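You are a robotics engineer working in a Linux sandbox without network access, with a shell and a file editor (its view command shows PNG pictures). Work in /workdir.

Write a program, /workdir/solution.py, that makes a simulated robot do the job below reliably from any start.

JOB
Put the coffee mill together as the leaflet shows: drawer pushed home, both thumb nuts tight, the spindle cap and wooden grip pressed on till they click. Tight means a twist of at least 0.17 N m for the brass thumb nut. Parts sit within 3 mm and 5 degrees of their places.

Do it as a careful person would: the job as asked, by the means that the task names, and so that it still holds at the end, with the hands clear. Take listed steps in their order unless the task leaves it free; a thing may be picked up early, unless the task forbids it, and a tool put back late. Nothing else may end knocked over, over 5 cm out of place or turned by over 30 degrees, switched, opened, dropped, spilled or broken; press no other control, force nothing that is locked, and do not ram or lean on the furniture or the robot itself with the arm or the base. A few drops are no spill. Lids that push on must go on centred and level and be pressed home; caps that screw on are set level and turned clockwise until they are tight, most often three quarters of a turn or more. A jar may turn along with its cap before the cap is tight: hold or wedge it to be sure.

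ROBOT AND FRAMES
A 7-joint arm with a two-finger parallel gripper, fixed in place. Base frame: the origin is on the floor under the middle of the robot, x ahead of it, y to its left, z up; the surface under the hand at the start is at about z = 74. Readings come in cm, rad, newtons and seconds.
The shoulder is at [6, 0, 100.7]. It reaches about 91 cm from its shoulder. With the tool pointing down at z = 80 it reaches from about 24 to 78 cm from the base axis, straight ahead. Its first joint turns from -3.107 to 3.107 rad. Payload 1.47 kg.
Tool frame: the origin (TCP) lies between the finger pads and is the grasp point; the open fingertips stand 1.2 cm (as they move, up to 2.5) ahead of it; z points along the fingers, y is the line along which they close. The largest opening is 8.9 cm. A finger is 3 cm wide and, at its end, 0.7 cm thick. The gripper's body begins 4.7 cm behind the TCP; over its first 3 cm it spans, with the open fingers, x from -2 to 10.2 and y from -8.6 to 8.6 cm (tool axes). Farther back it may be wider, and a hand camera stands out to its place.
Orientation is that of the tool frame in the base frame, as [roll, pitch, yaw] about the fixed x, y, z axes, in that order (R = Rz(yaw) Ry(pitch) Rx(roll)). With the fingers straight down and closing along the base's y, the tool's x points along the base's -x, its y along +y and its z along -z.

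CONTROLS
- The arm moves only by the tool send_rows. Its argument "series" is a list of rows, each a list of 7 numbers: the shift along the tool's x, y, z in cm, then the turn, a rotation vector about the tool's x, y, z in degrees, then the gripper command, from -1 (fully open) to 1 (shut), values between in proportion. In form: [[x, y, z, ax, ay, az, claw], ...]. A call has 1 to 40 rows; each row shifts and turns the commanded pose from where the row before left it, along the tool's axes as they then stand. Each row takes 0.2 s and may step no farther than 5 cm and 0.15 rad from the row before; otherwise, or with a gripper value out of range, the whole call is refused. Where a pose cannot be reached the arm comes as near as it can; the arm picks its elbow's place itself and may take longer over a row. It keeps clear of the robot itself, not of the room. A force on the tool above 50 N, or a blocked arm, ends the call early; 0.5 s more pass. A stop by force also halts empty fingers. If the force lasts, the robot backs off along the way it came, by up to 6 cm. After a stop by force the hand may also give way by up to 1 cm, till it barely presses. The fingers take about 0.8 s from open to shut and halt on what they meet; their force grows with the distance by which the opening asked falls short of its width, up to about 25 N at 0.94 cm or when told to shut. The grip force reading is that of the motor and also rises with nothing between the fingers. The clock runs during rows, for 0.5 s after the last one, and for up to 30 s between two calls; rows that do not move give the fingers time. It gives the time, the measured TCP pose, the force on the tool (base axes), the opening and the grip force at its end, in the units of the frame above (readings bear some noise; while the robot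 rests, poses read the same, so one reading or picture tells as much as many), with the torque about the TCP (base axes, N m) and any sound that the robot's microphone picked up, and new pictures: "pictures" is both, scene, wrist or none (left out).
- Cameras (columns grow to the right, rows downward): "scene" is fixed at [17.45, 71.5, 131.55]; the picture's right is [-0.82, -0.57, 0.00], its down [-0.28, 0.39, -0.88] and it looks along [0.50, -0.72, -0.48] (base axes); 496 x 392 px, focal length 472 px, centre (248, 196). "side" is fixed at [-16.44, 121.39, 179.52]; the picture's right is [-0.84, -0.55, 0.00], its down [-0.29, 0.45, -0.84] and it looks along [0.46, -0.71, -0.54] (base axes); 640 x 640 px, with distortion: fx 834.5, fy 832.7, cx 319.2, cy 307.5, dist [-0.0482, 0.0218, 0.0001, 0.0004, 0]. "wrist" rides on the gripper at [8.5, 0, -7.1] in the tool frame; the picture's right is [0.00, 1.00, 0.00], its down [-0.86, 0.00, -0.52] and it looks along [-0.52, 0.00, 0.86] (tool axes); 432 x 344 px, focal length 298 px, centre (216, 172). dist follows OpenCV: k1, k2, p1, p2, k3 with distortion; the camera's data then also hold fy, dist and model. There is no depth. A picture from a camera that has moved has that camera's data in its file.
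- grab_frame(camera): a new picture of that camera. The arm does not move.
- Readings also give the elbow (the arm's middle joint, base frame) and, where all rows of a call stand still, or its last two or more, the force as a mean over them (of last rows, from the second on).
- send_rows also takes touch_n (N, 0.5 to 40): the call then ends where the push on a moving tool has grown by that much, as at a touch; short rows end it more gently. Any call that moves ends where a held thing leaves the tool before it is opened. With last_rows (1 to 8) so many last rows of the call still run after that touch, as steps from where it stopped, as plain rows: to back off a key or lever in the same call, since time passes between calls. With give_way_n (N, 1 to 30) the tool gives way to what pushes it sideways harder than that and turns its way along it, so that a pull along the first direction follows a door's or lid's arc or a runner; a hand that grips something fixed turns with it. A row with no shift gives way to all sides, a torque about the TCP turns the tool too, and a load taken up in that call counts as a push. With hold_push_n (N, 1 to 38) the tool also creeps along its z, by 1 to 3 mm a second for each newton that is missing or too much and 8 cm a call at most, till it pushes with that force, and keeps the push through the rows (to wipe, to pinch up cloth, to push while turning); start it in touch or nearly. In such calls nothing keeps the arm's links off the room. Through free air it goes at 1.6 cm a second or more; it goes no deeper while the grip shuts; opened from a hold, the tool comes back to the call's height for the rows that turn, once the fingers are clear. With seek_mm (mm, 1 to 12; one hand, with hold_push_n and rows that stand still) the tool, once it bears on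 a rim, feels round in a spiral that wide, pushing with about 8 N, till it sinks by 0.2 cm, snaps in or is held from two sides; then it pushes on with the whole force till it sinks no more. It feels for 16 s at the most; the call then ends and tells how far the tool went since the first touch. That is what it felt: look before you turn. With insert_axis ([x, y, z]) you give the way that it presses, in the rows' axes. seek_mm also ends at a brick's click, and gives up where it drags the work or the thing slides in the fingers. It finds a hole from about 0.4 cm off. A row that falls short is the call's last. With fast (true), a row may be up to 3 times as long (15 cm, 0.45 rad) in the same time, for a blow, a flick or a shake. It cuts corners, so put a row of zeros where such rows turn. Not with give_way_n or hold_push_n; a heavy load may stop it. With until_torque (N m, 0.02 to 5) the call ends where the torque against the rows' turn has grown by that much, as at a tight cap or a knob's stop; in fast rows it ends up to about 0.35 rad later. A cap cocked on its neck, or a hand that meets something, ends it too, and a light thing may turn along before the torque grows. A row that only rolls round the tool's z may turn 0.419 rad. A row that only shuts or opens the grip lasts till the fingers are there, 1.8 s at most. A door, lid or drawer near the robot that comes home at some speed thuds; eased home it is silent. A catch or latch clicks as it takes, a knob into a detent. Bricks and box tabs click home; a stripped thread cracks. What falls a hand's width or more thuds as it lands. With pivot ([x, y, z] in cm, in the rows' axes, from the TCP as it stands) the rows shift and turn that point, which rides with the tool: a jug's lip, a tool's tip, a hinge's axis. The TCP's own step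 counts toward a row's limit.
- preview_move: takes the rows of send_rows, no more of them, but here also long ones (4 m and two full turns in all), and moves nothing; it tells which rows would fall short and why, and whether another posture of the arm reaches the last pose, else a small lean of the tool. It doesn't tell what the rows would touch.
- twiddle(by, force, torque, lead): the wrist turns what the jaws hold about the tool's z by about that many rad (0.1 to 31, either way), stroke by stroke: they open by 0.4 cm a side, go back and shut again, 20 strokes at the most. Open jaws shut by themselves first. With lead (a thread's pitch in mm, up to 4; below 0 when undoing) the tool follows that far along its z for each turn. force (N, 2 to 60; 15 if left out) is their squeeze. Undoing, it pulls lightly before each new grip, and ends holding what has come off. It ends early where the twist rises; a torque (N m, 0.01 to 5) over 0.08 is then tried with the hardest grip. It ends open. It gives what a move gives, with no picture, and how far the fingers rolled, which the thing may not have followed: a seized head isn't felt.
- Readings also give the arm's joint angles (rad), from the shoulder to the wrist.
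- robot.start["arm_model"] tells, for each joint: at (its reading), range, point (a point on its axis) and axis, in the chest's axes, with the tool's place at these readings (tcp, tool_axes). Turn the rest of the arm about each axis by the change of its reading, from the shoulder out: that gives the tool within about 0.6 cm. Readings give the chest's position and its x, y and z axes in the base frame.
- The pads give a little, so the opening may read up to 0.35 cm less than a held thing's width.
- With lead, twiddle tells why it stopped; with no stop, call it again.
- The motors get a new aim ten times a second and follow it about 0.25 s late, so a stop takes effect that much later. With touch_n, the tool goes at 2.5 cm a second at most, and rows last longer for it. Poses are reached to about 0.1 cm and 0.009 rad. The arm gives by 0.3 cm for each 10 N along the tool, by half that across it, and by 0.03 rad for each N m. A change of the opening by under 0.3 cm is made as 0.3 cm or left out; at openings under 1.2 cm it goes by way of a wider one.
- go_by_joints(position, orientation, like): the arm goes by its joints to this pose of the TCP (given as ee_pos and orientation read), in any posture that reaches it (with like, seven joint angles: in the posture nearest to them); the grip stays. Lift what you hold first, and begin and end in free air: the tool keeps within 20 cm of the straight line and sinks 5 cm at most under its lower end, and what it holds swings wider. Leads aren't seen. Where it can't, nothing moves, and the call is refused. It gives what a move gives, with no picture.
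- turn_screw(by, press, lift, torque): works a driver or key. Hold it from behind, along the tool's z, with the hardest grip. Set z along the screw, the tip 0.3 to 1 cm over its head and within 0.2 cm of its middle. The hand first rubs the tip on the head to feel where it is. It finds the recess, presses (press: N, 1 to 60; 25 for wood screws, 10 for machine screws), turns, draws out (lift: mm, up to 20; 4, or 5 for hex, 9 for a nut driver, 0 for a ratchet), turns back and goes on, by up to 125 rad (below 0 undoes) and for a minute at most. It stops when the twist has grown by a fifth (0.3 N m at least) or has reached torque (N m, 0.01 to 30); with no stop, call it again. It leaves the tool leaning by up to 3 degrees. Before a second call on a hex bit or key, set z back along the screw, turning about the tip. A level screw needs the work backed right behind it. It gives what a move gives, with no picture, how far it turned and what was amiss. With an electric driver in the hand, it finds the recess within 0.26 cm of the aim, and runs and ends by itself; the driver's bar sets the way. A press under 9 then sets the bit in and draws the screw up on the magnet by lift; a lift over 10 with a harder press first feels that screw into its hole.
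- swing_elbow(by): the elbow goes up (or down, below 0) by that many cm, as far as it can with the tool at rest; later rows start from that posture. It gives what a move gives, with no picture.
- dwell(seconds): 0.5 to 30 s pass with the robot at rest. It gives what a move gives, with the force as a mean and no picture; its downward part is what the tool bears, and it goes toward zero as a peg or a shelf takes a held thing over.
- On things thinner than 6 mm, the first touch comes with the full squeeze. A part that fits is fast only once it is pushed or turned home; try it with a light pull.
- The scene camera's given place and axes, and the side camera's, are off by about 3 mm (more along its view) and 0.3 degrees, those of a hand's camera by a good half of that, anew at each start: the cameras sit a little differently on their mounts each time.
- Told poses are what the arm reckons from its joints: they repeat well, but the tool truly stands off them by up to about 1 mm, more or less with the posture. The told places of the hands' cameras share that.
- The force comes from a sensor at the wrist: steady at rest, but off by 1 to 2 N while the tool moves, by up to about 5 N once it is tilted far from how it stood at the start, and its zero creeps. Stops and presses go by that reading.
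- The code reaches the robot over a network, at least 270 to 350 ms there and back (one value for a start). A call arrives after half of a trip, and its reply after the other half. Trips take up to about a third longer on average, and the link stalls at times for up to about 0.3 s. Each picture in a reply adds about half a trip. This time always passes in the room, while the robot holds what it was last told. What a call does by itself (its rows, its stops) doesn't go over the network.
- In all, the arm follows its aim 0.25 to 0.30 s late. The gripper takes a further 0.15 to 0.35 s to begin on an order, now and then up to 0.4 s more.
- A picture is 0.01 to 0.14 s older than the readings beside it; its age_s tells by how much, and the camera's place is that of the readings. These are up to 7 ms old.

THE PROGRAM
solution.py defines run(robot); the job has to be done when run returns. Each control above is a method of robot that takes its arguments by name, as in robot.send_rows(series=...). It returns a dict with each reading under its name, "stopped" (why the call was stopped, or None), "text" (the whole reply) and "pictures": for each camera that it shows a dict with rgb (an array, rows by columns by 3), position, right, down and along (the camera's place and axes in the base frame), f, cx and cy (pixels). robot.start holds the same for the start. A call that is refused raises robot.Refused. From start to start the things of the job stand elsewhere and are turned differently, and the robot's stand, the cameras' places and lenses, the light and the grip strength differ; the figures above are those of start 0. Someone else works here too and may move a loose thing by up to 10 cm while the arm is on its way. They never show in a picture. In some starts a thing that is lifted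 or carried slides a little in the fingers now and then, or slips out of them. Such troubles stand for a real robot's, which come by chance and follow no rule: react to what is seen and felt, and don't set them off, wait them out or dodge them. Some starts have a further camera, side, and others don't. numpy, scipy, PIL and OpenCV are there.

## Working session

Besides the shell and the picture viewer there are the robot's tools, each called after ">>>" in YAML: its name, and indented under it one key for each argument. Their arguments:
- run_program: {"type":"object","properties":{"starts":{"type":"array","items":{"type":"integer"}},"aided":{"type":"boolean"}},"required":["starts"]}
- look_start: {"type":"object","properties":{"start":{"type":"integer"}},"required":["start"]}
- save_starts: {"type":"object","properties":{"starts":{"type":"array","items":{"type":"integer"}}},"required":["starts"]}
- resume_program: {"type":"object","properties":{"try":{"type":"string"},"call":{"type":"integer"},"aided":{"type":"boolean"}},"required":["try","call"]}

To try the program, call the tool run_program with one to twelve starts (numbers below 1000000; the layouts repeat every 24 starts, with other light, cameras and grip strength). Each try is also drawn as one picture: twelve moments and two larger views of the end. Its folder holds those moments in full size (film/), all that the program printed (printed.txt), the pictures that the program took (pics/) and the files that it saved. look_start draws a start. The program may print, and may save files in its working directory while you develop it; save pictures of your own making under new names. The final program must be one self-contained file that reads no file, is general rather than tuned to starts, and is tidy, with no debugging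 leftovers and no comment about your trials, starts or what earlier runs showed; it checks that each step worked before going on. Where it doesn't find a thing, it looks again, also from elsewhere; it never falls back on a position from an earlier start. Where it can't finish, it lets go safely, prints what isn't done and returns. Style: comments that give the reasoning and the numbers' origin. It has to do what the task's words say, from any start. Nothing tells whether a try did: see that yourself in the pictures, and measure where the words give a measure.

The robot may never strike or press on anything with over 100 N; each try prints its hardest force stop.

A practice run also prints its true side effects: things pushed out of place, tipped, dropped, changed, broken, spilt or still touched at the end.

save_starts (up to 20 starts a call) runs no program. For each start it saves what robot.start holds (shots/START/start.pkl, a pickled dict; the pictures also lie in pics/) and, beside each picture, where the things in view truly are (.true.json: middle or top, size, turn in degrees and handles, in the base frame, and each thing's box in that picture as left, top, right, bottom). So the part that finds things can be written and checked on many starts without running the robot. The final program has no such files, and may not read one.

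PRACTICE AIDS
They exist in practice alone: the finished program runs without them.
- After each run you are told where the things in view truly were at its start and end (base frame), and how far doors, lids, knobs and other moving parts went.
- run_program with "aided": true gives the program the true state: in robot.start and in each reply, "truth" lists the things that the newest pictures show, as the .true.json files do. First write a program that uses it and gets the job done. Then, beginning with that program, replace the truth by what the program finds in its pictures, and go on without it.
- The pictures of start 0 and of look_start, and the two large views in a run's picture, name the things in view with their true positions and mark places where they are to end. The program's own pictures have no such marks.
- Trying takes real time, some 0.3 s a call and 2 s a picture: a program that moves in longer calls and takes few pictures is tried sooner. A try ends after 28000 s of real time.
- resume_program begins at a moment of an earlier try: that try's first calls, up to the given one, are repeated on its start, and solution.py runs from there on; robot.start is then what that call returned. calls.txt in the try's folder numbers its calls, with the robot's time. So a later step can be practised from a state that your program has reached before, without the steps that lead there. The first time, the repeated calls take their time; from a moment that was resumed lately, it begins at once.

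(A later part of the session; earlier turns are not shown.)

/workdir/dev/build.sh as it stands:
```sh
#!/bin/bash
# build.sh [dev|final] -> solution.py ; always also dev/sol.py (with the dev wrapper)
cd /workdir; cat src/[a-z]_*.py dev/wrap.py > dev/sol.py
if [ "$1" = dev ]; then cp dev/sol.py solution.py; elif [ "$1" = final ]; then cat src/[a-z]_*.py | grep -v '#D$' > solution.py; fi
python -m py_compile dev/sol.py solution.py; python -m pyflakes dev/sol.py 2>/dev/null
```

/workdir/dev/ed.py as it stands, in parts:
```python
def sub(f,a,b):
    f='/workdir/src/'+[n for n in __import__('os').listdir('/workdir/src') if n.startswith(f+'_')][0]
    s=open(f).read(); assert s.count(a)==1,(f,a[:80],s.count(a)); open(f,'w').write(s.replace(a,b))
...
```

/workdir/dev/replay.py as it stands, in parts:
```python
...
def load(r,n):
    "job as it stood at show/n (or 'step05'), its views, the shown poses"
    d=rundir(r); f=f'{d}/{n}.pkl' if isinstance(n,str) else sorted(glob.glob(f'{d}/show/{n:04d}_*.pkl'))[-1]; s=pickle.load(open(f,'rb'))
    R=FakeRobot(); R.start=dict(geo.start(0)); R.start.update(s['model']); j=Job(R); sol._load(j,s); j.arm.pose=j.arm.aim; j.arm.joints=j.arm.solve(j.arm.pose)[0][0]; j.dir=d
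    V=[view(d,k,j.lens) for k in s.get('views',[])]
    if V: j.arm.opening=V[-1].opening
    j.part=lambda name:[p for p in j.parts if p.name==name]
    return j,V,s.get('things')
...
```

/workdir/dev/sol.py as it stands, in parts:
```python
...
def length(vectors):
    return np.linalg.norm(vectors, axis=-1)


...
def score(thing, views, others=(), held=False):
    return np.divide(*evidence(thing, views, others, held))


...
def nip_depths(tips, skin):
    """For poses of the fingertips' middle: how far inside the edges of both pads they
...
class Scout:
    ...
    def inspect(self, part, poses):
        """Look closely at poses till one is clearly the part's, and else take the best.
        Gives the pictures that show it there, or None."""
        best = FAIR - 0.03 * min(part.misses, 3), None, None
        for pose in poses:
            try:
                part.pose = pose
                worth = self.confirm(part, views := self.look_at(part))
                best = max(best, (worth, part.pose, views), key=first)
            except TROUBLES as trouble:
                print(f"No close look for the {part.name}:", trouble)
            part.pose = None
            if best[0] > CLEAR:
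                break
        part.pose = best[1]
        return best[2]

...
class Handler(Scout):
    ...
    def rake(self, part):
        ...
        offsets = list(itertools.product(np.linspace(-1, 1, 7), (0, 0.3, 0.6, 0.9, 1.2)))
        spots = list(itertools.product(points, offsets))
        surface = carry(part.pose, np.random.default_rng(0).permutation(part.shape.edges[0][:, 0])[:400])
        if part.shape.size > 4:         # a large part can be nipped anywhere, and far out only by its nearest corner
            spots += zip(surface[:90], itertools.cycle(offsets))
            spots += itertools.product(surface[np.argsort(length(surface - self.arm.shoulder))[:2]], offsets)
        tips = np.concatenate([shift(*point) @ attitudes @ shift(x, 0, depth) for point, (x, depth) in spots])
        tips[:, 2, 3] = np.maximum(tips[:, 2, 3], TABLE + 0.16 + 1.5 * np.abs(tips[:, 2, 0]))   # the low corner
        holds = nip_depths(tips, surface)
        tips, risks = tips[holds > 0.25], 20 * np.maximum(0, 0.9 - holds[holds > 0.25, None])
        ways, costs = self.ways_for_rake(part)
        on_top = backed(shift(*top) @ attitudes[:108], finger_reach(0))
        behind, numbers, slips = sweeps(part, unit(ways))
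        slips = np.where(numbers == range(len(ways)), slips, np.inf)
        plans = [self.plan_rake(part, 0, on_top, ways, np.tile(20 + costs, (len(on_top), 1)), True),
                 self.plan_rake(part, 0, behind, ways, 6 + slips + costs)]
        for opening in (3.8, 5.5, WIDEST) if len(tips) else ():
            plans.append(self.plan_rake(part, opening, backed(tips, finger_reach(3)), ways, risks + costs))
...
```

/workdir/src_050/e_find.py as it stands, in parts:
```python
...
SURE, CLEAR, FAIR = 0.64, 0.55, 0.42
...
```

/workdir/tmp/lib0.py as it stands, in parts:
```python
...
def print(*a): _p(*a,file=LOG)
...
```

```bash
cd /workdir; python - <<'E'
import sys; sys.path.insert(0,'dev')
from ed import *
sub('i','''        holds = nip_depths(tips, surface)
''','''        holds = np.concatenate([nip_depths(some, surface) for some in np.array_split(tips, 20)])
''')
sub('h','''        """Look closely at poses till one is clearly the part's, and else take the best.
        Gives the pictures that show it there, or None."""
''','''        """Look closely at poses till one is clearly the part's, and else take the best.  On the mill, whose
        edges can pass for a part's, that takes a higher score.  Gives the pictures that show it there, or None."""
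''')
sub('h','''            if best[0] > CLEAR:
                break
''','''            if best[0] > SURE or best[0] > CLEAR and length((best[1] - self.mill.pose)[:2, 3]) > 9:
                break
''')
E
sed -n 300,339p src/e_find.py; cat dev/wrap.py; cat dev/resume.txt; ls runs/049_start286/show | sed -n 1,200p | tr '\n' ' ' | cut -c1-1500
```

```text
def locate(part, views, others, places, upright, fits=6):
    """Search pictures for a part at some places, upright or in all other attitudes.
    Gives the best score and its pose."""
    best, rough = (0.0, None), [guess for seed in places for guess in guesses(part, seed, views, upright)]
    for _, pose in sorted(rough, key=first)[::-1][:fits]:
        nearest = nearest_views(views, carry(pose, part.shape.middle), 5)
        guess = Thing(part.shape, climb(part.shape, pose, nearest[:4]))
        fit(guess, nearest, others, (1, 1, 0.3, 15, 15, 15), reaches=(4, 2.5, 2, 1.5))
        best = max(best, (belief(part, guess.pose, views, others), guess.pose), key=first)
        if best[0] > 0.75:
            break
    return best


# True fits score 0.55 to 0.9.  Chance edges get up to 0.4, and a wrong shape on a real thing up to 0.55.
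SURE, CLEAR, FAIR = 0.64, 0.55, 0.42


def find_parts(parts, views, things, homes):
    """Give each of these parts its pose, if the pictures show it.  The clear cases
    are settled first, so that a doubtful one can't take the place of another part."""
    things, hopes = list(things), {part: (0.0, None) for part in parts}

    def settle(part, least):
        if hopes[part][0] > least:
            hopes[part] = belief(part, hopes[part][1], views, things), hopes[part][1]
        if hopes[part][0] > least:
            part.pose = hopes.pop(part)[1]
            things.append(part)

    for upright, least in ((True, SURE), (True, SURE - 0.08), (False, SURE)):
        for part in list(hopes):
            count = int(np.clip((28 if upright else 12) / part.shape.size, 3, 14))
            places = seeds(part, views, things, TABLE + 1.5, homes, count)
            hopes[part] = max(hopes[part], locate(part, views, things, places, upright), key=first)
            settle(part, least if part.shape.size > 4 else SURE)    # a long outline seldom fits by chance
    for part in sorted(hopes, key=lambda part: -hopes[part][0]):
        settle(part, FAIR)


# ======== dev wrapper
import pickle, time, traceback, os, sys
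np.set_printoptions(precision=2, suppress=True, linewidth=200, legacy="1.25")
_log = None; _state = dict(t=0, n=0, pic=0, truth=[], job=None)
_NAMES = {'mill': 'coffee mill', 'burr': 'ring burr', 'spindle': 'mill spindle', 'spring': 'coil spring', 'collar': 'spring collar', 'hopper': 'bean hopper', 'pillar': 'brass pillar', 'lid': 'hopper lid', 'bridge': 'iron bridge', 'bush': 'bearing bush', 'wheel': 'setting wheel', 'washer': 'fibre washer', 'crank': 'crank handle', 'drawer': 'mill drawer', 'nut': 'brass thumb nut', 'cap': 'spindle cap', 'grip': 'wooden grip'}
def LOG(*a):
    if _log: print(f"{_state['t']:6.1f} #{_state['n']}", *a, file=_log)
def _draw(view, things, others, held):
    k = 2; im = cv2.resize((255 * (view.rgb[..., ::-1] / 255.) ** .7).astype(np.uint8), None, fx=k, fy=k, interpolation=cv2.INTER_CUBIC)
    for i, t in enumerate(things):
        if t.pose is None: continue
        n = view.outline(t, [x for x in others if x is not t], held and i == 0)
        pts, _, miss, _ = view.match(t, n, 2)
        for p, m in zip(view.project(pts)[0], miss): cv2.circle(im, tuple(np.int32(((p + .5) * k - .5) * 8)), 7, (0, 255, 0) if abs(m) < 1 else (0, 0, 255), -1, 16, 3)
    return im
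def SHOW(name, views, things, others, held=False):
    if not _log: return
    os.makedirs('show', exist_ok=True)
    cv2.imwrite(f"show/{_state['n']:04d}_{name}.jpg", np.hstack([_draw(v, things, others, held) for v in views[:3]]), [cv2.IMWRITE_JPEG_QUALITY, 85])
    _save(f"show/{_state['n']:04d}_{name}.pkl", views=[v.number for v in views], things=[t.pose for t in things])
    for t in things:
        true = [x for x in _state['truth'] if x['name'] == _NAMES.get(getattr(t, 'name', name.split('_')[-1] if t.shape is not MILL else 'mill'))]
        if true and t.pose is not None and t.shape is not MILL:
            x = min(true, key=lambda x: length(x['centre'] - t.middle))
            LOG('      true', x['name'], x['centre'], 'tilt', x['tilt'], 'yaw', x['yaw'], 'mine-true', t.middle - x['centre'], 'tilt', round(tilt_of(t.pose), 1))
def _save(path, **more):
    j = _state['job']
    pickle.dump(dict(n=_state['n'], error=j.lens.error, mount=j.lens.mount, tint=j.lens.table_tint, boards=[b.pose for b in j.boards], mill=j.mill.pose, others=[(None if o.shape is LEAFLET else o.shape.solids[0].loops[0], o.pose) for o in j.others],
        parts=[(p.pose, p.seat, p.last) for p in j.parts], held=j.held and j.parts.index(j.held), hold=j.hold, grasp=j.grasp and vars(j.grasp), claw=j.arm.claw, aim=j.arm.aim, model=_state['model'], **more), open(path, 'wb'))
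def _load(j, d):
    j.lens.error, j.lens.mount, j.lens.table_tint = d['error'], d['mount'], d['tint']
    j.boards = [Thing(s, p) for s, p in zip((LEFT_BOARD, RIGHT_BOARD), d['boards'])]; j.mill.pose = d['mill']
    j.others = [Thing(LEAFLET if o is None else Shape(Solid(o, (0, 4))), p) for o, p in d['others']]
    for p, v in zip(j.parts, d['parts']): p.pose, p.seat, p.last = v
    j.held = None if d['held'] is None else j.parts[d['held']]; j.hold = d['hold']; j.grasp = d['grasp'] and Grasp(**d['grasp']); j.arm.claw, j.arm.aim = d['claw'], d['aim']
def END(job):
    cap = job.mounted("cap"); g = Thing(CAP, job.mill.pose @ cap.seat); views = job.look_at(g, 4)
    job.refit_mill(views); w = fit(g, views, job.things(cap), (0.4, 0.4, 0.3, 2, 2, 0.001))
    LOG('END cap off', round(w, 2), carry(inverse(job.mill.pose @ cap.seat), g.middle) - CAP.middle)
    LOG('END truth', *[(x['name'][-6:], x['centre'], x['tilt'], x['yaw']) for x in _state['truth'] if x['name'] in ('crank handle', 'mill spindle', 'coffee mill', 'setting wheel', 'fibre washer', 'spindle cap')])
def CHECKPOINT(job, steps):
    LOG('=====', steps[0].name, 'cpu', round(time.process_time())); _save(f'step{len(STEPS) - len(steps):02d}.pkl', step=len(STEPS) - len(steps))
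class _Robot:
    def __init__(s, robot): s.r, s.start, s.Refused = robot, dict(robot.start), robot.Refused
    def __getattr__(s, name):
        def call(**k):
            _state['n'] += 1
            try: o = getattr(s.r, name)(**k)
            except s.Refused as e: _state['n'] -= 1; LOG('REFUSED', name, e); raise
            _state['t'] = o.get('t', _state['t'])
            if name == 'grab_frame': _state['truth'] = o.get('truth', [])
            odd = [l for l in o['text'].split('\n') if not l.startswith(('stopped', 't:', 'ee_', 'orient', 'contact', 'moment', 'opening', 'gripper_f', 'joint', 'elbow', 'chest', 'mean force', 'stops so far'))]
            if name != 'grab_frame' and (odd or o['stopped'] and 'as much as was asked' not in o['stopped']): LOG('   !', name, (o['stopped'] or '')[:90], odd, 'open', o['opening'])
            return o
        return call
_look = Scout.look
def _looking(self):
    v = _look(self); v.number = _state['n']; os.makedirs('views', exist_ok=True)
    pickle.dump(dict(png=cv2.imencode('.png', v.rgb)[1], told=v.told, f=v.focal, centre=v.centre, opening=v.opening, truth=_state['truth']), open(f'views/{v.number:04d}.pkl', 'wb')); return v
Scout.look = _looking
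_init = Scout.__init__
def _initing(self, robot): _state['job'] = self; _init(self, robot)
Scout.__init__ = _initing
if os.path.exists('/workdir/dev/stress.txt'):
    _P = eval(open('/workdir/dev/stress.txt').read()); _travel = Scout.travel
    def _stressed(self, goal):
        part = self.held
        if part and not getattr(part, 'tested', False):
            part.tested = True; rng = np.random.default_rng(int(abs(self.mill.pose[0, 3] + self.arm.pose[1, 3]) * 1e4))
            if rng.random() < _P.get(part.name, _P['*']):
                route = self.planner().route(goal, np.r_[hand_balls(round(self.arm.opening, 1)), dots(carry(self.hold, part.shape.skin))])
                if route:
                    pts = [self.arm.joints] + route; legs = np.r_[0, np.cumsum(np.abs(np.diff(pts, axis=0))[:, :4].max(1))]
                    u = rng.random() * legs[-1]; k = np.searchsorted(legs, u) - 1
                    for q in pts[1:k + 1] + [pts[k] + (pts[k + 1] - pts[k]) * (u - legs[k]) / (legs[k + 1] - legs[k])]: self.arm.jump(q)
                    self.feel(); LOG('STRESS drop', part.name, part.middle); print('STRESS drop', part.name, part.middle.round())
                    self.arm.grip(min(WIDEST, self.arm.opening + 2)); self.arm.call('dwell', seconds=0.5); self.arm.grip(0); self.feel()
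        return _travel(self, goal)
    Scout.travel = _stressed
_run = run
def run(robot):
    global _log
    _log = open('log.txt', 'w', buffering=1); robot = _Robot(robot)
    try:
        if robot.start['t'] > 5:
            d = pickle.load(open(open('/workdir/dev/resume.txt').read().strip(), 'rb')); robot.start.update(d['model']); _state['n'] = d['n']; _state['model'] = d['model']
            robot.start['pictures'] = dict(wrist=dict(position=[0, 0, 0], right=X, down=Y, along=Z))
            job = Job(robot); _load(job, d); steps = STEPS[d['step']:]
            try:
                while steps: CHECKPOINT(job, steps); job.do(steps[0]); steps.pop(0)
                job.right_spindle(); job.aim_crank()
            except Trouble as t: print('Stopped', t)
            job.withdraw()
        else:
            _state['model'] = {k: robot.start[k] for k in ('arm_model', 'chest position', 'chest axes')}
            _run(robot)
    except Exception:
        LOG(traceback.format_exc()); print('CRASH', traceback.format_exc()[-600:])
    LOG('END cpu', round(time.process_time()))
/workdir/runs/040_start227/step18.pkl
0057_mill.jpg 0057_mill.pkl 0101_confirm_drawer.jpg 0101_confirm_drawer.pkl 0104_take_drawer.jpg 0104_take_drawer.pkl 0109_gauge_drawer.jpg 0109_gauge_drawer.pkl 0147_confirm_drawer.jpg 0147_confirm_drawer.pkl 0151_confirm_drawer.jpg 0151_confirm_drawer.pkl 0162_confirm_drawer.jpg 0162_confirm_drawer.pkl 0173_confirm_drawer.jpg 0173_confirm_drawer.pkl 0184_confirm_drawer.jpg 0184_confirm_drawer.pkl 0195_confirm_drawer.jpg 0195_confirm_drawer.pkl 0206_confirm_drawer.jpg 0206_confirm_drawer.pkl 0217_confirm_drawer.jpg 0217_confirm_drawer.pkl 0228_confirm_drawer.jpg 0228_confirm_drawer.pkl 0239_confirm_drawer.jpg 0239_confirm_drawer.pkl 0250_confirm_drawer.jpg 0250_confirm_drawer.pkl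 0262_confirm_drawer.jpg 0262_confirm_drawer.pkl 0277_confirm_drawer.jpg 0277_confirm_drawer.pkl 0288_confirm_drawer.jpg 0288_confirm_drawer.pkl 0302_confirm_drawer.jpg 0302_confirm_drawer.pkl 0316_confirm_drawer.jpg 0316_confirm_drawer.pkl 0327_confirm_drawer.jpg 0327_confirm_drawer.pkl 0338_confirm_drawer.jpg 0338_confirm_drawer.pkl 0350_confirm_drawer.jpg 0350_confirm_drawer.pkl 0361_confirm_drawer.jpg 0361_confirm_drawer.pkl 
```

```bash
cd /workdir; sed -i "s/job = Job(robot); _load(job, d); steps = STEPS\[d\['step'\]:\]/job = Job(robot); _load(job, d); steps = STEPS[d['step']:d.get('until')]/; s/^                job.right_spindle(); job.aim_crank()/                if not d.get('until'): job.right_spindle(); job.aim_crank()/" dev/wrap.py
python - <<'E'
import pickle
d=pickle.load(open('/workdir/runs/049_start286/show/0151_confirm_drawer.pkl','rb')); d['step']=0; d['until']=1
pickle.dump(d,open('/workdir/tmp/r286.pkl','wb')); open('/workdir/dev/resume.txt','w').write('/workdir/tmp/r286.pkl')
print(d['things'][0], d['held'])
E
bash dev/build.sh dev; sed -n 148,153p runs/049_start286/calls.txt
```

```text
[[ 4.44964555e-01 -8.93900517e-01  5.42992672e-02  3.43327821e+01]
 [-8.95514283e-01 -4.43601533e-01  3.56629905e-02 -1.75302881e+01]
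 [-7.79192750e-03 -6.44945360e-02 -9.97887639e-01  7.87762480e+01]
 [ 0.00000000e+00  0.00000000e+00  0.00000000e+00  1.00000000e+00]] None
148 286.2 s go_by_joints
149 286.5 s grab_frame
150 289.6 s go_by_joints
151 289.9 s grab_frame
152 301.2 s send_rows
153 302.6 s go_by_joints
```

>>> resume_program:
  try: "049_start286"
  call: 151
  aided: true

```text
start 286: the program ran to its end; ended at 443 s after 76 calls; force stops 0; side effects: none; picture: runs/052_start286/film.png
truly, at the start (base frame, cm): coffee mill middle [67.7, -6.3, 81.9], turned -92.0 degrees; ring burr middle [75.9, 10.8, 76.1], turned 129.0 degrees; mill spindle middle [69.5, 10.5, 81.4], turned -90.0 degrees; coil spring middle [65.6, 41.3, 75.0], turned -163.0 degrees; spring collar middle [63.0, 14.5, 75.8], turned -90.0 degrees; bean hopper middle [77.2, 29.1, 76.9], turned -135.0 degrees; brass pillar middle [66.0, 29.5, 77.1], turned 125.0 degrees; hopper lid middle [75.1, -26.2, 75.9], turned -90.0 degrees; brass pillar middle [68.5, 17.0, 77.1], turned -147.0 degrees; hopper lid middle [66.2, -27.4, 75.9], turned -129.0 degrees; iron bridge middle [51.0, 21.0, 76.0], turned -90.0 degrees; bearing bush middle [47.6, 35.4, 74.8], turned 98.0 degrees; setting wheel middle [56.5, 13.0, 75.8], turned -90.0 degrees; fibre washer middle [52.0, -24.0, 75.7], turned -90.0 degrees; crank handle middle [58.5, -26.0, 76.4], turned -90.0 degrees; mill drawer middle [61.9, -49.4, 77.0], turned -124.0 degrees
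truly, at the end (base frame, cm): coffee mill middle [55.8, -5.9, 81.9], turned -91.0 degrees; ring burr middle [75.9, 10.8, 76.1], turned 129.0 degrees; mill spindle middle [69.5, 10.5, 81.4], turned -90.0 degrees; coil spring middle [65.6, 41.3, 75.0], turned -163.0 degrees; spring collar middle [63.0, 14.5, 75.8], turned -90.0 degrees; bean hopper middle [77.2, 29.1, 76.9], turned -135.0 degrees; brass pillar middle [66.0, 29.5, 77.1], turned 125.0 degrees; hopper lid middle [75.1, -26.2, 75.9], turned -90.0 degrees; brass pillar middle [68.5, 17.0, 77.1], turned -147.0 degrees; hopper lid middle [66.2, -27.4, 75.9], turned -129.0 degrees; iron bridge middle [51.0, 21.0, 76.0], turned -90.0 degrees; bearing bush middle [47.6, 35.4, 74.8], turned 98.0 degrees; setting wheel middle [56.5, 13.0, 75.8], turned -90.0 degrees; fibre washer middle [52.0, -24.0, 75.7], turned -90.0 degrees; crank handle middle [58.5, -26.0, 76.4], turned -90.0 degrees; mill drawer middle [53.7, -5.9, 77.6], turned -91.0 degrees
```

```bash
cd /workdir; grep -v "glide\|route" runs/052_start286/log.txt | cut -c1-190 | head -50
```

```text
   0.0 #151 ===== drawer cpu 1
 293.8 #155 confirm drawer [0.57, 0.39, 0.57] [ 30.85 -19.23  76.11] 176
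 293.8 #155       true mill drawer [30.8, -19.2, 76.1] tilt 176 yaw -64.0 mine-true [ 0.05 -0.03  0.01] tilt 176.3
 293.8 #155 plan drawer 24.0 None
 309.5 #158 take drawer 0.67 0.57 True [-0.    0.01 -0.01]
 309.5 #158       true mill drawer [30.8, -19.2, 76.1] tilt 176 yaw -64.0 mine-true [ 0.05 -0.02  0.  ] tilt 176.1
 316.7 #161 grip 1.76 2.0 [ 0.01 -0.    0.  ]
 318.8 #163 gauge drawer 1443 [0.68, 0.14, 0.24, 0.34, 0.56] [-0.07 -0.01  0.02] [-0.61  0.43 -0.28] 1.76
 318.8 #163       true mill drawer [30.8, -19.3, 79.1] tilt 176 yaw -64.0 mine-true [0.04 0.08 0.03] tilt 176.2
 318.8 #163 put_down drawer [ 38.   -32.    81.23] 90 0 31.7
 326.7 #167 gauge drawer 1425 [0.61, 0.31, 0.2, 0.29, 0.55] [ 0.   -0.02  0.  ] [-2.3   0.25 -1.17] 1.76
 326.7 #167       true mill drawer [37.9, -32.0, 85.2] tilt 89 yaw 99.0 mine-true [0.13 0.07 0.04] tilt 90.2
 346.1 #179 confirm drawer [0.64] [ 37.78 -32.06  81.32] 90
 346.1 #179       true mill drawer [37.8, -32.1, 81.3] tilt 90 yaw 96.0 mine-true [-0.02  0.04  0.02] tilt 89.8
 346.1 #179 plan drawer 18.8 (1.1, 90, 0)
 357.7 #186 take drawer 0.68 0.49 True [-0.01  0.01 -0.02]
 357.7 #186       true mill drawer [37.8, -32.1, 81.3] tilt 90 yaw 96.0 mine-true [-0.04  0.05 -0.01] tilt 89.6
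 364.9 #189 grip 1.0 0.99 [-0.03 -0.11 -0.02]
 366.9 #191 gauge drawer 1850 [0.4, 0.19, 0.31, 0.38, 0.42] [-0.08 -0.07 -0.03] [-0.95  2.24 -0.22] 1.0
 366.9 #191       true mill drawer [37.8, -32.0, 84.3] tilt 89 yaw 96.0 mine-true [-0.26 -0.11 -0.04] tilt 88.7
 377.0 #198 gauge drawer 1822 [0.45, 0.23, 0.47, 0.42, 0.39] [ 0.04 -0.   -0.05] [-0.49 -4.59 -0.61] 1.0
 377.0 #198       true mill drawer [41.4, -5.8, 80.2] tilt 4 yaw -91.0 mine-true [-0.01 -0.04  0.1 ] tilt 5.0
 385.1 #201 drawer -0.08 0 True [  0.06 -16.94   1.48] [-0.5 -0.8 -0.3]
 405.8 #211 mill 0.62 moved [ 0.02 -0.01] 0.0
 405.8 #211 examine drawer [0.58, 0.19, 0.58] short 4.60 aside 0.07 askew 0.7
 405.8 #211       true mill drawer [49.1, -5.9, 77.6] tilt 0 yaw -91.0 mine-true [-0.15  0.   -0.04] tilt 0.7
 426.6 #217 pushed [0.08 0.02 0.05] [-1.2 -0.5  0.2]
 436.8 #224 mill 0.67 moved [-0.01  0.03] 0.1
 436.8 #224 examine drawer [0.13, 0.67, 0.67] short -0.07 aside 0.16 askew 0.7
 436.8 #224       true mill drawer [53.7, -5.9, 77.6] tilt 0 yaw -91.0 mine-true [-0.09  0.07 -0.19] tilt 0.7
 442.9 #227 END cpu 15
```

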